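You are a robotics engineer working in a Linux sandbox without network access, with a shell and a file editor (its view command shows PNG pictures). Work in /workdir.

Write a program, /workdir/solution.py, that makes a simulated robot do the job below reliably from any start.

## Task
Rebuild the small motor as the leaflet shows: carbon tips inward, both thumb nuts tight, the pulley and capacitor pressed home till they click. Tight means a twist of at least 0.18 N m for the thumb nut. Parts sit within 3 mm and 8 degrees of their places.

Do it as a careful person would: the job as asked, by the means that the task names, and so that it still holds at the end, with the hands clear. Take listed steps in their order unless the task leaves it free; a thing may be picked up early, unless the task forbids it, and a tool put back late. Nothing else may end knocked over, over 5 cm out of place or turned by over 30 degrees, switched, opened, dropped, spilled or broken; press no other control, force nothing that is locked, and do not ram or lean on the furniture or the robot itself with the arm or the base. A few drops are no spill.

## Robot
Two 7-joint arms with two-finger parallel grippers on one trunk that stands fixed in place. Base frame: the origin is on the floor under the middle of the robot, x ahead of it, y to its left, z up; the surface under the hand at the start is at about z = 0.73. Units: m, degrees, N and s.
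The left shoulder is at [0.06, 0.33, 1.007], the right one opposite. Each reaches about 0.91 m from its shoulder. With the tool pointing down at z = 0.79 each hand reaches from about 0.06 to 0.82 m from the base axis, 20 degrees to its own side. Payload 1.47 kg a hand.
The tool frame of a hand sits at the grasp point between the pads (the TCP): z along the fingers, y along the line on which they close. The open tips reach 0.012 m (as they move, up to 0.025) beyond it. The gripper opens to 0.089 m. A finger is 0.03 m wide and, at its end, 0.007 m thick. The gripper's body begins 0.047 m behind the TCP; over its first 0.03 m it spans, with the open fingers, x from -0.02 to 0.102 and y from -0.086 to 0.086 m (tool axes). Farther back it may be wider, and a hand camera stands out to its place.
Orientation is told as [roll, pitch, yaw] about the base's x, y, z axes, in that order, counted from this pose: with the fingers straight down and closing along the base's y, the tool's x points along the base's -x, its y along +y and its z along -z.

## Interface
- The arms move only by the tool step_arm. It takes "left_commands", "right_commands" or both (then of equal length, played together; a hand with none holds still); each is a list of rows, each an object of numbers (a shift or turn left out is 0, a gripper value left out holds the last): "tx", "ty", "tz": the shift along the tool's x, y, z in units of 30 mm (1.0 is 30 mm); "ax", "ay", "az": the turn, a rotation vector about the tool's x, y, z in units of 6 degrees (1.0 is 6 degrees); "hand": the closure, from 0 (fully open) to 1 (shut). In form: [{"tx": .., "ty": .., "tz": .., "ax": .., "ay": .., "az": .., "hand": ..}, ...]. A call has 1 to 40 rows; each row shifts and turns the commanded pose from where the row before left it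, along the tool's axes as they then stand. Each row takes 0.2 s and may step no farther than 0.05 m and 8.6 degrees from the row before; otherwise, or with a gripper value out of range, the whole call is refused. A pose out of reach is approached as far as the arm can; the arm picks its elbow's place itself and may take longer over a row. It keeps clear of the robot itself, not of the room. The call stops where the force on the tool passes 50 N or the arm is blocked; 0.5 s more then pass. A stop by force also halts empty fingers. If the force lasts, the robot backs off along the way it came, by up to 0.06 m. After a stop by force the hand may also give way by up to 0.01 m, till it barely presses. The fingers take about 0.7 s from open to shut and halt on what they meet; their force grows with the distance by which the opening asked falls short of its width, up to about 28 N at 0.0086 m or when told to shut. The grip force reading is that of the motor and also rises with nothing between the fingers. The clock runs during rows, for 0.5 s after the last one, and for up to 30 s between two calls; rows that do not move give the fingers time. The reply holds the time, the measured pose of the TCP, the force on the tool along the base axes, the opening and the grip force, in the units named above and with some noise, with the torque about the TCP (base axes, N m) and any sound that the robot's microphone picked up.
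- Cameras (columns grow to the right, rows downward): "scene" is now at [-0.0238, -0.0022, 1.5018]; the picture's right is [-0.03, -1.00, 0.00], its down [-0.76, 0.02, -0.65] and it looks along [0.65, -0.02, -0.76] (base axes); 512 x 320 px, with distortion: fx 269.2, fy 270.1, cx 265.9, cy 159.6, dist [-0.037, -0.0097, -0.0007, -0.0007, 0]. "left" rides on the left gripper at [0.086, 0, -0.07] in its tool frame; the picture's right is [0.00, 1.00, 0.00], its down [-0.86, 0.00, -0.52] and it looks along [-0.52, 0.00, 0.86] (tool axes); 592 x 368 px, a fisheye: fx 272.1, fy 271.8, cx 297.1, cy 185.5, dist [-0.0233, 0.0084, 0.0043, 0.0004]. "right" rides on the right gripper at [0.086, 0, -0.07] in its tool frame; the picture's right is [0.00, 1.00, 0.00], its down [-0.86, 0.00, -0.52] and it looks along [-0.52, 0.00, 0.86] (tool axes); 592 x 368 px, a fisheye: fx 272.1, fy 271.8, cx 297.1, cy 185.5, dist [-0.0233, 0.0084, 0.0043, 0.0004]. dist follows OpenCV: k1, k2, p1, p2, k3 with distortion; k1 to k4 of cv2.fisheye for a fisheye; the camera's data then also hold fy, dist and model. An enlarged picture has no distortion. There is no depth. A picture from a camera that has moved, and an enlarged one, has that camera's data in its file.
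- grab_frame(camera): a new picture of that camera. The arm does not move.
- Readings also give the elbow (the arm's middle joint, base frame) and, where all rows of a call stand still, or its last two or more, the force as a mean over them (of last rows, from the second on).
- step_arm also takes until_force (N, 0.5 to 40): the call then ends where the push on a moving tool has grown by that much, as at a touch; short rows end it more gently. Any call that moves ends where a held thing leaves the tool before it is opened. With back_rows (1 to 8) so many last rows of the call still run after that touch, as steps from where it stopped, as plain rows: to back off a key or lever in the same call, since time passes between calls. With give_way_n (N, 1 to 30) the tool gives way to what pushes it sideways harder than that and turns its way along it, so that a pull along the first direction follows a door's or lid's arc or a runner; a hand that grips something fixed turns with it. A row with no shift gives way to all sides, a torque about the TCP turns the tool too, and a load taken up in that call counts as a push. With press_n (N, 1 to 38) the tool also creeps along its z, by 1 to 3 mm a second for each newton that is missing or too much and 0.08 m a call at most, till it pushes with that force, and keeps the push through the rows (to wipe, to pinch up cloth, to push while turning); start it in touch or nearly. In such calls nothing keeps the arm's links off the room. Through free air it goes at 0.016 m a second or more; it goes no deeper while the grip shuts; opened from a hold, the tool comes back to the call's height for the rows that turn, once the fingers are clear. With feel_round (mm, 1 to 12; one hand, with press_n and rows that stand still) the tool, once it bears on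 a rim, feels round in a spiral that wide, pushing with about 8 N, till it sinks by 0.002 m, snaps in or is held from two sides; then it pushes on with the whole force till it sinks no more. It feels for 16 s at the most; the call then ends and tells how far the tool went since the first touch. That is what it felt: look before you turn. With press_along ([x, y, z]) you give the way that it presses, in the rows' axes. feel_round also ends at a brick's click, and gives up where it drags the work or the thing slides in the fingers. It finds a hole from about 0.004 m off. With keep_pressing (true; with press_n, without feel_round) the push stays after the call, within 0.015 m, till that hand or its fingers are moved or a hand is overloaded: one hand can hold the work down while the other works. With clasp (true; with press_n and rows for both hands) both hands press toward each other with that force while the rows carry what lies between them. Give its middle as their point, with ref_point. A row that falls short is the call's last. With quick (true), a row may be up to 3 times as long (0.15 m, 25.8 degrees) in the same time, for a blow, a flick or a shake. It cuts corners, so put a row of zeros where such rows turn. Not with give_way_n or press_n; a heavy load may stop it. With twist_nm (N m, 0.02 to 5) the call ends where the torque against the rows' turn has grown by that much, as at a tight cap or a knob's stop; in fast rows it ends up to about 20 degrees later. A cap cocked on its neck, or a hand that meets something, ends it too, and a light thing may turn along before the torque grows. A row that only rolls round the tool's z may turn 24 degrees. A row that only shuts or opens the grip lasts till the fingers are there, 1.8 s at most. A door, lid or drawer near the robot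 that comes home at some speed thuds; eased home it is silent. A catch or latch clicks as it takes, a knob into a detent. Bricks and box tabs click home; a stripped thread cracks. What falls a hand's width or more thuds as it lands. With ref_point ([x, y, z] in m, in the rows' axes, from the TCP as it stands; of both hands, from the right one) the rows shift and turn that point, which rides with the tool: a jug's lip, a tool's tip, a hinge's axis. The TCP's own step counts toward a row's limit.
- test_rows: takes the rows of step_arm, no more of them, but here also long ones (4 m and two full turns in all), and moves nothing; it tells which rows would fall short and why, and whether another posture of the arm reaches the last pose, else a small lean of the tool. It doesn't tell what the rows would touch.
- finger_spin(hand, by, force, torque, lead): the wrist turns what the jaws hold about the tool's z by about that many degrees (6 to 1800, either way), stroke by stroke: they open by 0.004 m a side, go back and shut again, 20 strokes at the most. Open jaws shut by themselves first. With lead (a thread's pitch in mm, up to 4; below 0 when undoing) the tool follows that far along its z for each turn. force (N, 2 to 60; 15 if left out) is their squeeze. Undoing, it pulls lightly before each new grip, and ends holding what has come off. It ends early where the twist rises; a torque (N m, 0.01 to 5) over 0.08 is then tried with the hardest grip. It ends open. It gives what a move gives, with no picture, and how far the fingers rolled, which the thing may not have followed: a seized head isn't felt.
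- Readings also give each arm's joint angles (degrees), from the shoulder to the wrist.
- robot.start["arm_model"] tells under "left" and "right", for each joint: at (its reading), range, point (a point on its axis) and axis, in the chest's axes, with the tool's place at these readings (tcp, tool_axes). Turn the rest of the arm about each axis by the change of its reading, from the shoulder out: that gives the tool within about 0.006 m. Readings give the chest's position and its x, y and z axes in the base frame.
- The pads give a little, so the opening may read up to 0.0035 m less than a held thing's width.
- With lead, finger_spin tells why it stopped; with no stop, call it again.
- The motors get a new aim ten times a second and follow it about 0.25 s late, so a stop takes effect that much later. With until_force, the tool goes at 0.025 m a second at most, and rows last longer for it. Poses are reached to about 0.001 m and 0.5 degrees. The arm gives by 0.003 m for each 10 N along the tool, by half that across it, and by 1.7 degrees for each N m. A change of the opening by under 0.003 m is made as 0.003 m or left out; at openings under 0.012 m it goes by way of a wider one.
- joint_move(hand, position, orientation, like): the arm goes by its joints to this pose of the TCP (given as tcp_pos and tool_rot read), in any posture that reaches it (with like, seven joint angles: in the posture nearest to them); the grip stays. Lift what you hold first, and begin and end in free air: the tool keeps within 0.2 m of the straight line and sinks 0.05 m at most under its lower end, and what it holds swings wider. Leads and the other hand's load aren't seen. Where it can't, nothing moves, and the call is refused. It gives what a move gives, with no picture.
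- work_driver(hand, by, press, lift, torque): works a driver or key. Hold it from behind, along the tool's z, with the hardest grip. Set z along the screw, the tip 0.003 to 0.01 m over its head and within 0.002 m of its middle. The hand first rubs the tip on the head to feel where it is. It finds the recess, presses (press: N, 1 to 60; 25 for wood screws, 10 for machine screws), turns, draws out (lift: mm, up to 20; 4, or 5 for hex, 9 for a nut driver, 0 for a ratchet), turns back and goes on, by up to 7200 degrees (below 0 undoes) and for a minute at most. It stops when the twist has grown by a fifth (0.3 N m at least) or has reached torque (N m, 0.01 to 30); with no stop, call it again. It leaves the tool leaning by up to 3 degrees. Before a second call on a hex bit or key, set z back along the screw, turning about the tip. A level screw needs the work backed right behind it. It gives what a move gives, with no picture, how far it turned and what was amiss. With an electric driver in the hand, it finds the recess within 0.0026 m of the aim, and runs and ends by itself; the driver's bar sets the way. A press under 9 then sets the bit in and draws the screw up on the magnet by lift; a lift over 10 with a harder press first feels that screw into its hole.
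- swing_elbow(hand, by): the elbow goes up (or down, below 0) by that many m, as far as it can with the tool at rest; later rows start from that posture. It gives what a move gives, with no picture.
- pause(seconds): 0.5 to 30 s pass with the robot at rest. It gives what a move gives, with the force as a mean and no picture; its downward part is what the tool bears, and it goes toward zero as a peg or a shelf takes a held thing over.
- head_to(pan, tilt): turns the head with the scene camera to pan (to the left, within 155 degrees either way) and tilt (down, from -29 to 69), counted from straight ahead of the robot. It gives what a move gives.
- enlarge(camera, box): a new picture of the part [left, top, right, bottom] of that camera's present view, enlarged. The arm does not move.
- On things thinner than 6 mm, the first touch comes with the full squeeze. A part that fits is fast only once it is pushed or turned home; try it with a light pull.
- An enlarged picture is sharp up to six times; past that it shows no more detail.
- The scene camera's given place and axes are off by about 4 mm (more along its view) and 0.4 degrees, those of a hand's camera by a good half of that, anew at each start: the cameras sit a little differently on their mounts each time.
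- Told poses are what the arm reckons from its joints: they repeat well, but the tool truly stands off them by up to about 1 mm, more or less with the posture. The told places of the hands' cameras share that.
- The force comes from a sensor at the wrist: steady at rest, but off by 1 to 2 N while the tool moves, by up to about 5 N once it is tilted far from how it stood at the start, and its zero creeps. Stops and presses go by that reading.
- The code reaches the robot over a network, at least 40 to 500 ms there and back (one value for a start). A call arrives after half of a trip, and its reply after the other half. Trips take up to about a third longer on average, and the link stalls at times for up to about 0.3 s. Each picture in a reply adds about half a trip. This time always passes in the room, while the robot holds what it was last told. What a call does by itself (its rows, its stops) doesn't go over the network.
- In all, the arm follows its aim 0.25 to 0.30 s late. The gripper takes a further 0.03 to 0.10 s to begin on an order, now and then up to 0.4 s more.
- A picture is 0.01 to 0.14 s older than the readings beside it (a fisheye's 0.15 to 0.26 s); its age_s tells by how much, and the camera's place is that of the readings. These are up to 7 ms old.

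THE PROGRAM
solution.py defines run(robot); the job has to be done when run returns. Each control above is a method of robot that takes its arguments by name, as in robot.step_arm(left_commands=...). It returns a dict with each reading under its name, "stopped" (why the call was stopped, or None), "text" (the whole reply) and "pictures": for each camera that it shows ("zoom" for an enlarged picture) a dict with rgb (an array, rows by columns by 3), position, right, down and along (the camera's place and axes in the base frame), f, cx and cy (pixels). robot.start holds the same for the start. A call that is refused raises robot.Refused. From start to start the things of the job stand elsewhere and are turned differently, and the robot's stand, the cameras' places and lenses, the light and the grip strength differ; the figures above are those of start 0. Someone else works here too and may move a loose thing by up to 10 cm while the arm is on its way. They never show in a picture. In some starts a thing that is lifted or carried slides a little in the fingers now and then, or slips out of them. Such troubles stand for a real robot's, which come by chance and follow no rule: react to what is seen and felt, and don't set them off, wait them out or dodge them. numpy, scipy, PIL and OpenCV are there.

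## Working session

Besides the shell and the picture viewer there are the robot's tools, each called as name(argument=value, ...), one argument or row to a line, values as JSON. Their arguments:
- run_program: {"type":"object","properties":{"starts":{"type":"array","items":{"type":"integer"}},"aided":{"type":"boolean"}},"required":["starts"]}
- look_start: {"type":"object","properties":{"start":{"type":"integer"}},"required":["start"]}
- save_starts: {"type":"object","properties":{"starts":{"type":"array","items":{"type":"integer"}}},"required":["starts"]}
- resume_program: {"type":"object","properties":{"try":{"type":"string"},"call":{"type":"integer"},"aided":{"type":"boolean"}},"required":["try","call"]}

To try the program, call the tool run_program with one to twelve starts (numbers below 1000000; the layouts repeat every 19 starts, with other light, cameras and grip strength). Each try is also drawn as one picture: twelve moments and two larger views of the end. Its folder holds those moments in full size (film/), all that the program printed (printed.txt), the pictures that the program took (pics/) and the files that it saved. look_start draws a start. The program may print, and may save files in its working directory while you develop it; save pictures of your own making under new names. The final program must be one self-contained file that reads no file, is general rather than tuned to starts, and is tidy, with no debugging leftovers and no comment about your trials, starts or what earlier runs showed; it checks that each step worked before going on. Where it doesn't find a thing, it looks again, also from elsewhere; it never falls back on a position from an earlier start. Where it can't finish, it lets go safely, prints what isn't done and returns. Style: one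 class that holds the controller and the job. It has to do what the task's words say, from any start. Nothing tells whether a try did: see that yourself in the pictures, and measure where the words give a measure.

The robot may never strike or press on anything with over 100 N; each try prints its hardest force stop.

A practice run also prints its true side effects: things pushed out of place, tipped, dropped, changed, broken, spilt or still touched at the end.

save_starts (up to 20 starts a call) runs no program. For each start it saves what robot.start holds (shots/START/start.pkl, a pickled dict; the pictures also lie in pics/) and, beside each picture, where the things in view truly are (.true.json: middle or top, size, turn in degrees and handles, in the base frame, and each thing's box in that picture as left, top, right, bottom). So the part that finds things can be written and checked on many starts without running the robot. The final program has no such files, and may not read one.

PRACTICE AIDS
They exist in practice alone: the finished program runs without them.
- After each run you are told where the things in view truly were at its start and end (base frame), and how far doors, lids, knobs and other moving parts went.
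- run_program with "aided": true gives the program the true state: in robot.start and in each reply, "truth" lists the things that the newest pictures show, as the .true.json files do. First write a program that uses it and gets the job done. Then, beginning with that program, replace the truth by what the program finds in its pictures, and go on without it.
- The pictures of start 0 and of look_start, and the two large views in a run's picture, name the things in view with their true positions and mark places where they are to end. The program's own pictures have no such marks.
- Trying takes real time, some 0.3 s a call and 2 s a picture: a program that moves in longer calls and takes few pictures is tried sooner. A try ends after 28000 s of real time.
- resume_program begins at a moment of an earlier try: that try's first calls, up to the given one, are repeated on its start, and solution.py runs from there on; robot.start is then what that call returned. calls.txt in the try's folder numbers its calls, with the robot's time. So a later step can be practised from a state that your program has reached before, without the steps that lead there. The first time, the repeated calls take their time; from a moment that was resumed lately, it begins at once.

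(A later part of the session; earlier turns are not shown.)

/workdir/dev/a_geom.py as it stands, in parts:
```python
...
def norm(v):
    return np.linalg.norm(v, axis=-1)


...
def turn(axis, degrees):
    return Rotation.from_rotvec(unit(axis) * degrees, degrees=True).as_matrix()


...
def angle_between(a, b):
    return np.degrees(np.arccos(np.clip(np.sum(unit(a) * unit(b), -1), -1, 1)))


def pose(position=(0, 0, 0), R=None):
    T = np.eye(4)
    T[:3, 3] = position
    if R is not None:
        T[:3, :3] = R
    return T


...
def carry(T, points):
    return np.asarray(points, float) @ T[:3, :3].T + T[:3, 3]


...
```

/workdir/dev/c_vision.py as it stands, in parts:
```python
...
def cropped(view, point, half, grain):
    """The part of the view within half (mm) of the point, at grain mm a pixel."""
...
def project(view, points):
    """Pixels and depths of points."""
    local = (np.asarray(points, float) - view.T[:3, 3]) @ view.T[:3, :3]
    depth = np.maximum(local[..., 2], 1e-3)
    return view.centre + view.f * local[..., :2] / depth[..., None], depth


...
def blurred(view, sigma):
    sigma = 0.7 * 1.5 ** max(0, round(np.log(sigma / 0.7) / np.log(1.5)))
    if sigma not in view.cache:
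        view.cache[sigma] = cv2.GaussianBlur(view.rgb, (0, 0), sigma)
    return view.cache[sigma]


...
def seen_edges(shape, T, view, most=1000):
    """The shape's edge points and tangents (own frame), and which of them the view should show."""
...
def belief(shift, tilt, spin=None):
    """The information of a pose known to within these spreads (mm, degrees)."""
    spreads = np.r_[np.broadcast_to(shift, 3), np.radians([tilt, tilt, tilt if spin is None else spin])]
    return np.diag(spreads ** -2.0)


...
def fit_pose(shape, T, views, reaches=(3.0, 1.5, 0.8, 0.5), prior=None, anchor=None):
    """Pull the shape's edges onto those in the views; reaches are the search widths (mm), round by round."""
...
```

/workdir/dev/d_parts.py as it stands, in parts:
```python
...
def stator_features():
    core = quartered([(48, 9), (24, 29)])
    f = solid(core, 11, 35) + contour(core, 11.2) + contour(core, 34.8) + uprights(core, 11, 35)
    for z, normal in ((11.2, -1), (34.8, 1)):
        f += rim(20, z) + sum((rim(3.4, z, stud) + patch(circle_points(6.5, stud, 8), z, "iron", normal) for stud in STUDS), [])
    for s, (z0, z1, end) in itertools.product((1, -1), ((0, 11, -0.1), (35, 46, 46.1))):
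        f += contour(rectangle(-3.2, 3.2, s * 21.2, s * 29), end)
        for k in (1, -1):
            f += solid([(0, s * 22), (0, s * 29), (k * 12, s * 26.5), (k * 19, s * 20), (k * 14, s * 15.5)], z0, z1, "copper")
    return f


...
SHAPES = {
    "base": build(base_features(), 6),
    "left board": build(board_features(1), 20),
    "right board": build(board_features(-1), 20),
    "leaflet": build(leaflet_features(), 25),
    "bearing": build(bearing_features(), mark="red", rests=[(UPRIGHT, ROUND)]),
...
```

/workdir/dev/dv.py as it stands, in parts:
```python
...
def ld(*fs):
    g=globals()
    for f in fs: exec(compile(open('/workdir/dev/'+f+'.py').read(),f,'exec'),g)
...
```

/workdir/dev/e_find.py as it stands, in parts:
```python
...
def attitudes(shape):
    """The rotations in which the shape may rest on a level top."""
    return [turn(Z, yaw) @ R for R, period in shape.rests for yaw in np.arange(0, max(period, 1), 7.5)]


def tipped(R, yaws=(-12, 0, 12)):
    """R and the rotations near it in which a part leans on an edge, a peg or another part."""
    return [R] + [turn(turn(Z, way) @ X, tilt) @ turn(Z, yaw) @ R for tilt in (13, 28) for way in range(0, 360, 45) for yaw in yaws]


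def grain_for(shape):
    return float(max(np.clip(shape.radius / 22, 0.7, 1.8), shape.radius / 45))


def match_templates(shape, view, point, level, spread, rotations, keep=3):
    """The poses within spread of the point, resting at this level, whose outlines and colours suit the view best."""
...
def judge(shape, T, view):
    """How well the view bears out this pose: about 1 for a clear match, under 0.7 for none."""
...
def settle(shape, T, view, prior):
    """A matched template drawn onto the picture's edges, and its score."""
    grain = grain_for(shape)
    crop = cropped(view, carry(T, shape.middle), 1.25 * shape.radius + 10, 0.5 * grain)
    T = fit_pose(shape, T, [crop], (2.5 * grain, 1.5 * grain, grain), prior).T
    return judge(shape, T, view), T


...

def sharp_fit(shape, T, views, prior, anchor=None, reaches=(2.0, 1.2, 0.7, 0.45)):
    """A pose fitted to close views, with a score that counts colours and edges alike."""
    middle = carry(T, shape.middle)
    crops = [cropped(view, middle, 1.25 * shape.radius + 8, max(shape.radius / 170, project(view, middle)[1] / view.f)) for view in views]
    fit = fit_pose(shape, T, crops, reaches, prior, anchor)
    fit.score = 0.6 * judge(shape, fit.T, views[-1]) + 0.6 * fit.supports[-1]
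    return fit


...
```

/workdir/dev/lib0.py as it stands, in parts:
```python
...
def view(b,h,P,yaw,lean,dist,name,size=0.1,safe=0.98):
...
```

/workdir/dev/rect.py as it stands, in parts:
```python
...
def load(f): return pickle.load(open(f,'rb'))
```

```bash
cd /workdir; for f in /tmp/f4.py /tmp/f5.py /tmp/p1.py /tmp/t.py dev/tru.py; do echo "#### $f"; cat $f; done; ls runs; ls runs/009_start0 runs/005_start0
```

```text
#### /tmp/f4.py
exec(open('/workdir/dev/dv.py').read()); ld('a_geom','b_shapes','c_vision','d_parts','e_find','tru')
FX=pickle.load(open('/tmp/FX.pkl','rb')); OUT={}
COUNT=dict(bearing=2,plate=1,holder=2,sleeve=4,stator=1,rotor=1,fan=1,bracket=1,washer=2,nut=2,capacitor=1,pulley=1)
for s in map(int,sys.argv[1:]):
    t0=time.time(); f=FX[s]; tb=table_outline(wide(s),730); vs=zooms(s)
    polys=[carry(f[k][1],at_height(rectangle(-130,130,-140,140),0))[:,:2] for k in ('left board','right board')]
    leaf=planes_at(f['leaflet'][1],SHAPES['leaflet'].planes)
    level=lambda p:739 if max(within(q,p) for q in polys)>0 else 730
    eye=vs[0].T[:3,3]
    allowed=lambda p:within(tb,p)>10 and not hidden(np.array([p]),eye,leaf,3)[0]
    C=[(sc,k,T,i) for k in COUNT for i,v in enumerate(vs) for sc,T in find_kind(SHAPES[k],v,level,allowed)]
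    pickle.dump(C,open('/tmp/cand%d.pkl'%s,'wb')); print(s,len(C),round(time.time()-t0,1),end='; ',flush=True)
#### /tmp/f5.py
exec(open('/workdir/dev/dv.py').read()); ld('a_geom','b_shapes','c_vision','d_parts','e_find','tru')
COUNT=dict(bearing=2,plate=1,holder=2,sleeve=4,stator=1,rotor=1,fan=1,bracket=1,washer=2,nut=2,capacitor=1,pulley=1)
import collections
TP=collections.defaultdict(list);FP=collections.defaultdict(list)
for s in range(19):
    C=sorted(pickle.load(open('/tmp/cand%d.pkl'%s,'rb')),key=lambda c:-c[0]); tr=truth(s); acc=[]
    for sc,k,T,i in C:
        m=carry(T,SHAPES[k].middle)
        if any(same_place(SHAPES[k],T,SHAPES[k2],T2,np.array([-26,0,1499.])) for _,k2,T2 in acc): continue
        n=sum(a[1]==k for a in acc)
        if n>=COUNT[k]:
            if sc>0.6 and len([1 for x in FP[k] if x[1]==s])==0: FP[k].append((round(sc,2),s))
            continue
        if sc<0.5: continue
        acc.append((sc,k,T)); TP[k].append((round(sc,2),s))
    for t in tr:
        d=[norm(carry(T,SHAPES[k].middle)-t.c) for sc,k,T in acc if k==t.kind]
        if not d or min(d)>31: print('miss',s,t.kind,t.c,t.tilt,np.round(d))
    print(s,len(acc),end=' | ')
    pickle.dump(acc,open('/tmp/acc%d.pkl'%s,'wb'))
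print()
for k in COUNT: print(k,'TP',[(float(a),b) for a,b in sorted(TP[k])[:4]],'med',np.median([a for a,b in TP[k]]),'FP',[(float(a),b) for a,b in sorted(FP[k])[::-1][:3]])
#### /tmp/p1.py
exec(open('/workdir/dev/dv.py').read()); ld('a_geom','b_shapes','c_vision','d_parts','e_find','f_plan','tru')
SH=dict(left=np.array([60,330,1007.]),right=np.array([60,-330,1007.]))
print(posture(SH['left'],pose((440.8,141.2,1021.3),tool_frame(0,0))),posture(SH['left'],pose((620,50,951.8),tool_frame(0,-30))), posture(SH['left'],pose((775,200,780),tool_frame(180,0))),posture(SH['left'],pose((60+837,330,780),tool_frame(180,30))),posture(SH['left'],pose((60+598,330,780),tool_frame(180,-30))))
print(len(gripper_points(30)))
for k in GRIPS:
    t0=time.time(); print(k,len(grasps(k)),round(time.time()-t0,1),end='; ')
print()
FX=pickle.load(open('/tmp/FX.pkl','rb'))
PL=[('bearing',(0,0,0),0,0),('plate',(0,0,16),0,3),('holder',(0,30.3,21),180,0),('holder',(0,-30.3,21),0,0),('sleeve',(-40,0,21),0,6),('sleeve',(40,0,21),0,6),('stator',(0,0,40),0,3),('rotor',(0,0,1),0,0),('sleeve',(-40,0,75),0,6),('sleeve',(40,0,75),0,6),('fan',(0,0,90),0,3),('bracket',(0,0,105),0,3),('washer',(-40,0,113),0,6),('washer',(40,0,113),0,6),('bearing',(0,0,110),0,7),('nut',(-40,0,115),0,0),('nut',(40,0,115),0,0),('capacitor',(56,-42,0),0,0),('pulley',(0,0,126),0,0)]
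def desc(o):
    t=o.tool; return 'yaw%.0f lean%.0f c%.1f l%.1f'%(np.degrees(np.arctan2(t[1,1],t[0,1]))-90,np.degrees(np.arcsin(t[2,0])),o.cost,o.lift)
for s in map(int,sys.argv[1:]):
    th=[SimpleNamespace(kind=k,shape=SHAPES[k],T=T,loose=False) for k,(sc,T) in FX[s].items()]+[SimpleNamespace(kind=k,shape=SHAPES[k],T=T,loose=True) for sc,k,T in pickle.load(open('/tmp/acc%d.pkl'%s,'rb'))]
    B=FX[s]['base'][1]
    for k,p,yaw,drop in PL:
        c=[t for t in th if t.kind==k and t.loose]
        if not c: continue
        t=max(c,key=lambda t:t.T[1,3]); t0=time.time(); oth=[o for o in th if o is not t]; Q=B@pose(p,turn(Z,yaw))
        a=rate_grasps(k,t.T,grasps(k),oth,SH); b=rate_grasps(k,Q,grasps(k),oth,SH,drop,135-p[2]); P=pair_up(a,b)
        print(s,k,t.T[:3,3].round(),'up%.1f'%t.T[2,2],len(P),*(['%.1f'%P[0][0],P[0][1].hand,'w',P[0][1].hold.width,'h%.1f'%P[0][1].hold.cost,P[0][1].hold.T[:3,3].round(),desc(P[0][1]),'|',desc(P[0][2])] if P else [sum(o.cost<99 for h in x for o in x[h]) for x in (a,b)]),round(time.time()-t0,1))
        t.T=Q;t.loose=False
#### /tmp/t.py
exec(open('/workdir/dev/dv.py').read()); ld('a_geom','b_shapes','c_vision','d_parts','e_find','f_plan','tru')
S=np.array([60,330,1007.])
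T=tool_at(S,np.array([500,100,800.]),unit([0.3,0.2,-1]),-70); print(posture(S,T)[2])
print(posture(S,pose((400,420,1049),tool_frame(0,0)))[2], posture(S,pose((440,141,1021),tool_frame(0,0)))[2])
st=pickle.load(open('/workdir/shots/0/start.pkl','rb')); print({k:v for k,v in st['pictures']['left'].items() if k!='rgb'}); print({k:v for k,v in st['pictures']['scene'].items() if k!='rgb'})
print(inverse(pose(np.array(st['left_tcp_pos'])*1000,tool_frame(0,0)))@told_pose(st['pictures']['left']))
fr=pose((10,20,130),turn((1,2,3),40)); T=pose((1,2,3)); d=np.array([0.1,0.2,0.3,0.001,0.002,-0.003]); I=belief_about(fr,T,(1,2,3),(1e3,1e3,1e3))
g=fr[:3,:3].T@(carry(nudged(T,d)@inverse(T),fr[:3,3])-fr[:3,3]); print(d@I@d,np.sum((g/(1,2,3))**2))
M0=pickle.load(open('/workdir/dev/M0.pkl','rb')); ims=[];lab=[]
for k,f,p in (('holder','005_start0/hold_top',(617,294,747)),('holder','009_start0/hold3',(617,294,747)),('bracket','005_start0/brk_top',(563,-304,753)),('bracket','009_start0/brk0',(563,-304,753)),('bearing','005_start0/bear_top',(518,108,734)),('sleeve','005_start0/slv_top',None),('sleeve','005_start0/slv_o',None),('pulley','009_start0/pul0',(455,-432,745)),('pulley','005_start0/pul_top',(455,-432,745)),('capacitor','005_start0/hold_o2',(728,172,751)),('washer','005_start0/wash_top',(529,-241,748)),('rotor','005_start0/rot_o',(739,-289,800)),('nut','005_start0/nut_top',(469,-231,747)),('fan','005_start0/fan_top',(664,-344,748)),('stator','005_start0/stat_top',(721,290,762)),('plate','005_start0/plate_top',(540,320,751))):
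    v=V(f,M0) ; v=V(f) if v.pic.get('hand')=='right' else v
    p=on_level(v,[296,296],745) if p is None else np.array(p,float); t0=time.time()
    r=locate(SHAPES[k],v,p+(5,-4,0),739 if k not in('pulley','rotor') else 730,20,attitudes(SHAPES[k])); print(k,carry(r.T,SHAPES[k].middle).round(1),r.T[:3,2].round(2),round(r.score,2),round(r.support,2),round(time.time()-t0,1))
    ims.append(draw(v,[(SHAPES[k],r.T)],0,250))
sheet(ims,6)
#### dev/tru.py
NM={'ball bearing':'bearing','brush plate':'plate','brush holder':'holder','spacer sleeve':'sleeve','small stator':'stator','wound rotor':'rotor','cooling fan':'fan','bearing bracket':'bracket','washer':'washer','thumb nut':'nut'}
def truth(s):
    seen={}
    for c in ['scene','left','right']:
        for t in json.load(open(f'/workdir/shots/{s%19}/pics/000_{c}.true.json'))['things']:
            seen[(t['name'],tuple(t['centre']))]=t
    return [SimpleNamespace(kind=NM[t['name']],c=np.array(t['centre'])*1000+0.25*Z,yaw=t['yaw'],tilt=t['tilt'],h=t['size'][2]*1000) for t in seen.values()]
def zooms(s):
    d='004' if s<12 else '009'
    return [V('%s_start%d/z%s'%(d,s,c)) for c in 'LCR']
def wide(s):
    p=pickle.load(open('/workdir/runs/%s_start%d/s0.pkl'%('004' if s<12 else '009',s),'rb')); p=dict(p)
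    K=np.array([[p['f'],0,p['cx']],[0,p['fy'],p['cy']],[0,0,1]]); K2=np.array([[p['f'],0,255.5],[0,p['f'],159.5],[0,0,1]])
    m=cv2.initUndistortRectifyMap(K,np.array(p['dist']),None,K2,(512,320),cv2.CV_32FC1); p['rgb']=cv2.remap(p['rgb'],*m,cv2.INTER_CUBIC); p['cx'],p['cy']=255.5,159.5
    return read_view(p)
002_start1
003_start0
004_start0
004_start1
004_start10
004_start11
004_start2
004_start3
004_start4
004_start5
004_start6
004_start7
004_start8
004_start9
005_start0
006_start0
007_start0
008_start0
009_start0
009_start12
009_start13
009_start14
009_start15
009_start16
009_start17
009_start18
009_start7
runs/005_start0:
b_front.pkl
b_front.png
b_front2.pkl
b_front2.png
b_side.pkl
b_side.png
b_top.pkl
b_top.png
bear_o.pkl
bear_o.png
bear_top.pkl
bear_top.png
brk_o.pkl
brk_o.png
brk_top.pkl
brk_top.png
calls.txt
cap_o.pkl
cap_o.png
cap_top.pkl
cap_top.png
fan_o.pkl
fan_o.png
fan_top.pkl
fan_top.png
film
film.png
hold_o1.pkl
hold_o1.png
hold_o2.pkl
hold_o2.png
hold_top.pkl
hold_top.png
nut_o.pkl
nut_o.png
nut_top.pkl
nut_top.png
pics
plate_obl.pkl
plate_obl.png
plate_top.pkl
plate_top.png
printed.txt
pul_o.pkl
pul_o.png
pul_top.pkl
pul_top.png
rot_o.pkl
rot_o.png
rot_o2.pkl
rot_o2.png
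slv_o.pkl
slv_o.png
slv_top.pkl
slv_top.png
solution.py
stat_o1.pkl
stat_o1.png
stat_o2.pkl
stat_o2.png
stat_top.pkl
stat_top.png
wash_o.pkl
wash_o.png
wash_top.pkl
wash_top.png

runs/009_start0:
base0.pkl
base0.png
base1.pkl
base1.png
base2.pkl
base2.png
base3.pkl
base3.png
brk0.pkl
brk0.png
calls.txt
cap0.pkl
cap0.png
cap1.pkl
cap1.png
clip.pkl
clip.png
fan0.pkl
fan0.png
film
film.png
hold3.pkl
hold3.png
nut0.pkl
nut0.png
pics
plate3.pkl
plate3.png
printed.txt
pul0.pkl
pul0.png
rot0.pkl
rot0.png
rot1.pkl
rot1.png
seat.pkl
seat.png
solution.py
stat0.pkl
stat0.png
stat1.pkl
stat1.png
stat2.pkl
stat2.png
studtip.pkl
studtip.png
```

View /tmp/m.png

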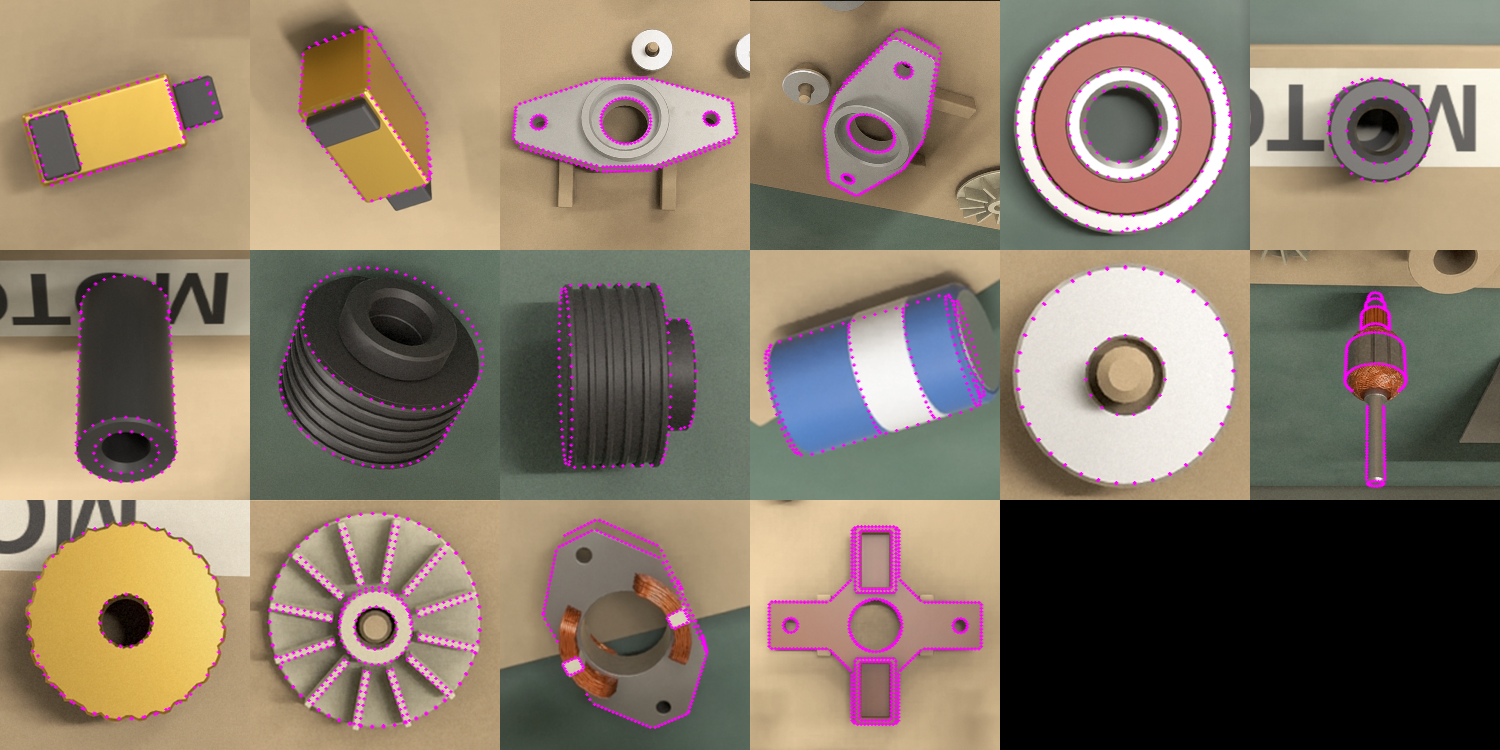

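View /workdir/start0/pics/000_scene.png

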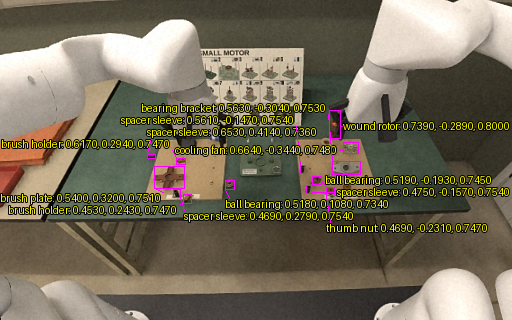

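```bash
cd /workdir/dev; python - <<'E'
s=open('d_parts.py').read()
s=s.replace("for z, normal in ((11.2, -1), (34.8, 1)):","for z, normal in ((11.05, -1), (34.95, 1)):")
open('d_parts.py','w').write(s)
s=open('e_find.py').read()
i=s.index('def sharp_fit')
s=s[:i]+'''def sharp_fit(shape, T, view, prior, anchor=None, reaches=(2.0, 1.2, 0.7, 0.45)):
    """A pose fitted to a close view, with a score that counts colours and edges alike."""
    middle = carry(T, shape.middle)
    crop = cropped(view, middle, 1.25 * shape.radius + 8, max(shape.radius / 170, project(view, middle)[1] / view.f))
    fit = fit_pose(shape, T, [crop], reaches, prior, anchor)
    fit.score = 0.6 * judge(shape, fit.T, view) + 0.6 * fit.support
    return fit


def explained(shape, T, view):
    """The length (mm) of the picture's edges that the shape accounts for in this pose."""
    grain = 0.35 * grain_for(shape)
    crop = cropped(view, carry(T, shape.middle), 1.25 * shape.radius + 4, grain)
    ridges = cv2.Canny(np.uint8(110 * np.log1p(np.clip(blurred(crop, 1.0), 0, 255) / 30)), 14, 28, L2gradient=True)
    points, tangents, shown = seen_edges(shape, T, crop)
    ends = project(crop, carry(T, points[shown, None] + tangents[shown, None] * [[-1.2], [1.2]]))[0]
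    mask = cv2.polylines(np.zeros_like(ridges), np.round(ends).astype(np.int32), False, 1, 3)
    return grain * np.count_nonzero(ridges * mask)


def flipped(shape, T):
    """The poses that fill nearly the same room as T, end for end."""
    return [T @ pose(shape.middle, turn(axis, 180)) @ pose(-shape.middle) for axis in (X, Y, Z)]


def best_reading(shape, fits, view):
    """Of several fits to one thing, that which suits the view and leaves the least of it unexplained."""
    lengths = np.array([explained(shape, fit.T, view) for fit in fits])
    return fits[np.argmax([fit.score for fit in fits] + 0.8 * lengths / max(lengths.max(), 1))]


def locate(shape, view, point, level, spread):
    """The best fit of the shape within spread of the point in a close view; or None."""
    starts = match_templates(shape, view, point, level, spread, attitudes(shape), 4)
    for T in list(starts):
        turned = any(period for R, period in shape.rests if angle_between(R[2], T[2, :3]) < 45)
        starts += match_templates(shape, view, carry(T, shape.middle), level, 5, tipped(T[:3, :3], (-12, 0, 12) if turned else (0,)), 2)
    settled = sorted((settle(shape, T, view, belief(6, 12)) for T in starts), key=lambda entry: -entry[0])
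    fits = [sharp_fit(shape, T, view, belief(6, 12)) for _, T in settled[:4]]
    if not fits:
        return None
    fits += [sharp_fit(shape, T, view, belief(6, 12), reaches=(3.0, 2.0, 1.2, 0.7, 0.45)) for T in flipped(shape, best_reading(shape, fits, view).T)]
    return best_reading(shape, fits, view)
'''
open('e_find.py','w').write(s)
s=open('/tmp/t.py').read()
a=s.index('S=np'); b=s.index('M0=')
s=s[:a]+s[b:]
s=s.replace(",20,attitudes(SHAPES[k]))",",20)")
open('/tmp/t.py','w').write(s)
E
OMP_NUM_THREADS=1 python /tmp/t.py; python - <<'E'
exec(open('/workdir/dev/dv.py').read()); ld('a_geom')
FX=pickle.load(open('/tmp/FX.pkl','rb'))
for s in FX:
    B=FX[s]['base'][1]; print(s,B[:2,3].round(),[round(min(norm(carry(B,(x,0,0))[:2]-(60,y)) for y in (330,-330))) for x in (-40,40)],end='; ')
E
```

```text
holder [618.8 294.  739.6] [-0.09 -0.05  1.  ] 1.22 0.93 1.5
holder [617.7 293.5 746.2] [0.01 0.05 1.  ] 1.19 0.93 1.2
bracket [ 559.5 -303.9  749.8] [-0.14 -0.03  0.99] 1.02 0.61 0.8
bracket [ 561.2 -302.4  751.3] [-0.35  0.01  0.94] 1.16 0.78 0.8
bearing [518.4 108.6 730.8] [0.03 0.06 1.  ] 1.43 0.99 0.4
sleeve [468.6 278.8 753.4] [ 0.04 -0.01  1.  ] 1.11 0.96 0.6
sleeve [469.7 278.5 752.6] [ 0.01 -0.   -1.  ] 1.06 0.89 0.6
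pulley [ 456.1 -437.8  739. ] [-0.02  1.   -0.06] 1.27 0.92 0.8
pulley [ 452.8 -432.1  737.8] [ 0.03 -1.    0.07] 1.02 0.82 0.6
capacitor [728.8 172.2 753. ] [ 0.42  0.9  -0.12] 0.9 0.47 0.8
washer [ 526.3 -241.5  744.3] [-0.01 -0.   -1.  ] 1.3 1.0 0.2
rotor [ 737.5 -289.3  798.5] [ 0.01 -0.    1.  ] 1.05 0.8 1.1
nut [ 466.5 -231.   744. ] [-0.08  0.01  1.  ] 1.25 0.98 0.7
fan [ 661.5 -343.6  747.6] [-0.01 -0.01  1.  ] 1.24 0.94 0.9
stator [721.8 289.4 760.6] [-0.01  0.    1.  ] 1.13 0.86 0.9
plate [540.1 320.4 750.6] [-0.  0.  1.] 0.99 0.86 1.1
0 [613.   0.] [624, 624]; 1 [650. -58.] [667, 634]; 2 [559. 150.] [520, 545]; 3 [663. -46.] [684, 651]; 4 [558. -49.] [592, 553]; 5 [704.  53.] [686, 718]; 6 [561.  61.] [551, 589]; 7 [662. 105.] [629, 659]; 8 [560.  -7.] [582, 574]; 9 [663. -53.] [681, 649]; 10 [560. 148.] [520, 547]; 11 [555.   8.] [571, 577]; 12 [657.  89.] [630, 660]; 13 [618. -49.] [644, 608]; 14 [653. -10.] [665, 656]; 15 [559. -50.] [591, 554]; 16 [567.  49.] [561, 600]; 17 [564. 106.] [537, 569]; 18 [722. 153.] [677, 697]; 
```

View /tmp/m.png

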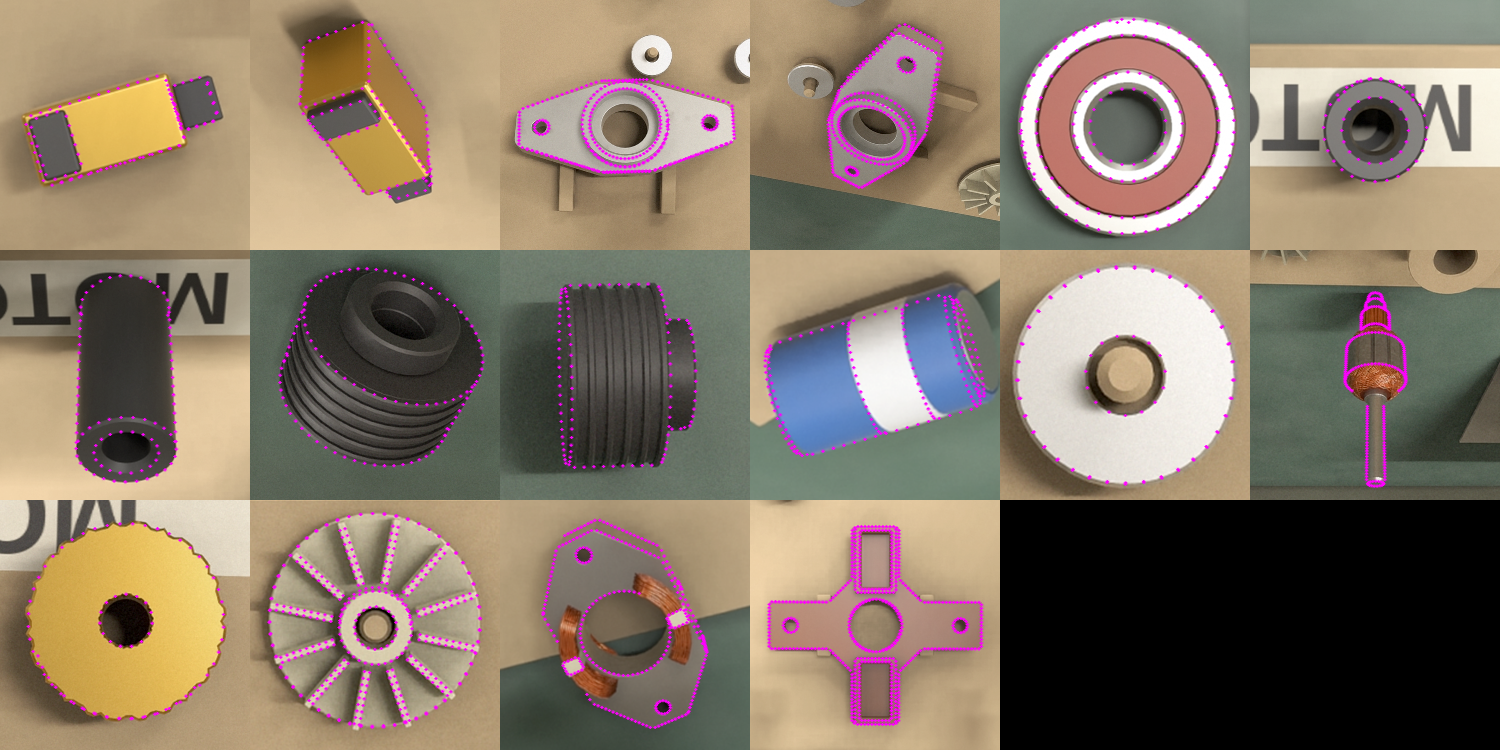

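```bash
cd /workdir/dev; python - <<'E'
s=open('e_find.py').read()
a=s.index('def flipped'); b=s.index('def best_reading')
s=s[:a]+s[b:]
a=s.index('    fits += [sharp_fit(shape, T, view, belief(6, 12), reaches')
s=s[:a]+'''    T = best_reading(shape, fits, view).T
    for axis in (X, Y, Z):
        other_end = match_templates(shape, view, carry(T, shape.middle), carry(T, shape.skin)[:, 2].min(), 7, [T[:3, :3] @ turn(axis, 180)], 1)
        fits += [sharp_fit(shape, start, view, belief(6, 12)) for start in other_end]
    return best_reading(shape, fits, view)
'''
open('e_find.py','w').write(s)
E
OMP_NUM_THREADS=1 python /tmp/t.py | grep -E "pulley|capac|brack"; cat lib0.py | head -60; sed -n 1,12p /workdir/runs/009_start0/calls.txt | cut -c1-300; grep -n -i -m5 "force\|stopped" /workdir/runs/00[678]_start0/printed.txt | cut -c1-400
```

```text
bracket [ 559.5 -303.9  749.8] [-0.14 -0.03  0.99] 1.02 0.61 0.8
bracket [ 561.2 -302.4  751.3] [-0.35  0.01  0.94] 1.16 0.78 0.8
pulley [ 455.8 -432.4  738.9] [ 0.02 -1.    0.07] 1.23 0.93 0.8
pulley [ 452.8 -432.1  737.8] [ 0.03 -1.    0.07] 1.02 0.82 0.6
capacitor [728.8 172.2 753. ] [ 0.42  0.9  -0.12] 0.9 0.47 0.7
import numpy as np, cv2, pickle, json
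from scipy.spatial.transform import Rotation as Rot
R0=np.diag([-1.,1,-1])
def rpy(r,p,y): return Rot.from_euler('xyz',[r,p,y],degrees=True).as_matrix()@R0
class B:
    def __init__(s,robot):
        s.r=robot; s.last=robot.start; s.n=0
    def pose(s,h):
        return np.array(s.last[h+'_tcp_pos']), rpy(*s.last[h+'_tool_rot'])
    def rows(s,h,p,R,step=0.045,astep=8,hand=None,n=None):
        p0,Ra=s.pose(h)
        rv=Rot.from_matrix(Ra.T@R).as_rotvec(degrees=True)
        if n is None: n=int(max(1,np.ceil(np.linalg.norm(p-p0)/step),np.ceil(np.linalg.norm(rv)/astep)))
        out=[];Rc=Ra
        for i in range(n):
            d=Rc.T@(p-p0)/n/0.03
            a=rv/n/6
            row=dict(tx=d[0],ty=d[1],tz=d[2],ax=a[0],ay=a[1],az=a[2])
            row={k:float(v) for k,v in row.items()}
            if hand is not None: row['hand']=hand
            out.append(row)
            Rc=Rc@Rot.from_rotvec(rv/n,degrees=True).as_matrix()
        return out
    def go(s,h,p,R=None,step=0.045,hand=None,**kw):
        if R is None: R=s.pose(h)[1]
        rows=s.rows(h,np.array(p,float),R,step,hand=hand)
        s.last=s.r.step_arm(**{h+'_commands':rows},**kw)
        if s.last["stopped"] or getattr(s,"v",0): print(h,"go",np.round(p,4),'->',s.last[h+'_tcp_pos'],s.last[h+'_tool_rot'],s.last['stopped'],s.last[h+'_force'],s.last[h+'_joint angles'],list(s.last['pictures']))
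        return s.last
    def save(s,pic,name):
        cv2.imwrite(name+'.png',pic['rgb'][:,:,::-1])
        pickle.dump(pic,open(name+'.pkl','wb'))
    def zoom(s,cam,box,name):
        r=s.r.enlarge(camera=cam,box=[int(b) for b in box]); s.save(r['pictures']['zoom'],name); return r
    def grab(s,cam,name):
        r=s.r.grab_frame(camera=cam); s.save(r['pictures'][cam],name); return r
CP=np.array([0.086,0,-0.07]); CA=np.array([-0.517,0,0.856])
def Rtool(yaw,lean):
    # lean>0: camera side raised (fingers point toward camera side)
    return Rot.from_euler('z',yaw,degrees=True).as_matrix()@Rot.from_euler('y',lean,degrees=True).as_matrix()@R0
def fish(pic,P):
    d=np.array(P)-pic['position']; x,y,z=d@pic['right'],d@pic['down'],d@pic['along']
    r=np.hypot(x,y); t=np.arctan2(r,z); k=pic['dist']; td=t*(1+k[0]*t**2+k[1]*t**4+k[2]*t**6+k[3]*t**8)
    return pic['cx']+pic['f']*td*x/max(r,1e-9), pic['cy']+pic['fy']*td*y/max(r,1e-9)
def view(b,h,P,yaw,lean,dist,name,size=0.1,safe=0.98):
    R=Rtool(yaw,lean); P=np.array(P,float)
    p=P-dist*(R@CA)-R@CP
    p0,Ra=b.pose(h)
    if np.linalg.norm(p-p0)>1e-3:
        if safe:
            if p0[2]<safe-0.005: b.go(h,[p0[0],p0[1],safe])
            b.go(h,[p[0],p[1],max(safe,p[2])],R)
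        b.go(h,p,R)
        if np.linalg.norm(b.pose(h)[0]-p)>0.005: print('SHORT',name,b.pose(h)[0]-p)
    w=max(99,272*size/dist); hh=w*368/592
    r=b.zoom(h,[297-w/2,185-hh/2,297+w/2,185+hh/2],name)
    pic=r['pictures']['zoom']; pic['tcp']=b.pose(h); pic['hand']=h; pic['truth']=r.get('truth'); b.save(pic,name)
    return r
1 1.7 s step_arm
2 4.2 s step_arm
3 5.2 s step_arm
4 5.4 s enlarge
5 8.7 s step_arm
6 9.8 s step_arm
7 10.0 s enlarge
8 11.1 s step_arm
9 14.2 s step_arm
10 16.0 s step_arm
11 16.2 s enlarge
12 20.7 s step_arm
/workdir/runs/006_start0/printed.txt:19:{'stopped': None, 'text': 'left hand would fall short: row 1 (row 1: joint 1 at its end (1 is at the shoulder); short by 0.156 m and 10.0 degrees; no clear posture reaches the last pose from here)', 'left hand would fall short': 'row 1 (row 1: joint 1 at its end (1 is at the shoulder); short by 0.156 m and 10.0 degrees; no clear posture reaches the last pose
/workdir/runs/006_start0/printed.txt:20:{'stopped': None, 'text': 'every row is in reach', 'every row is in reach': '', 'pictures': {}}
```

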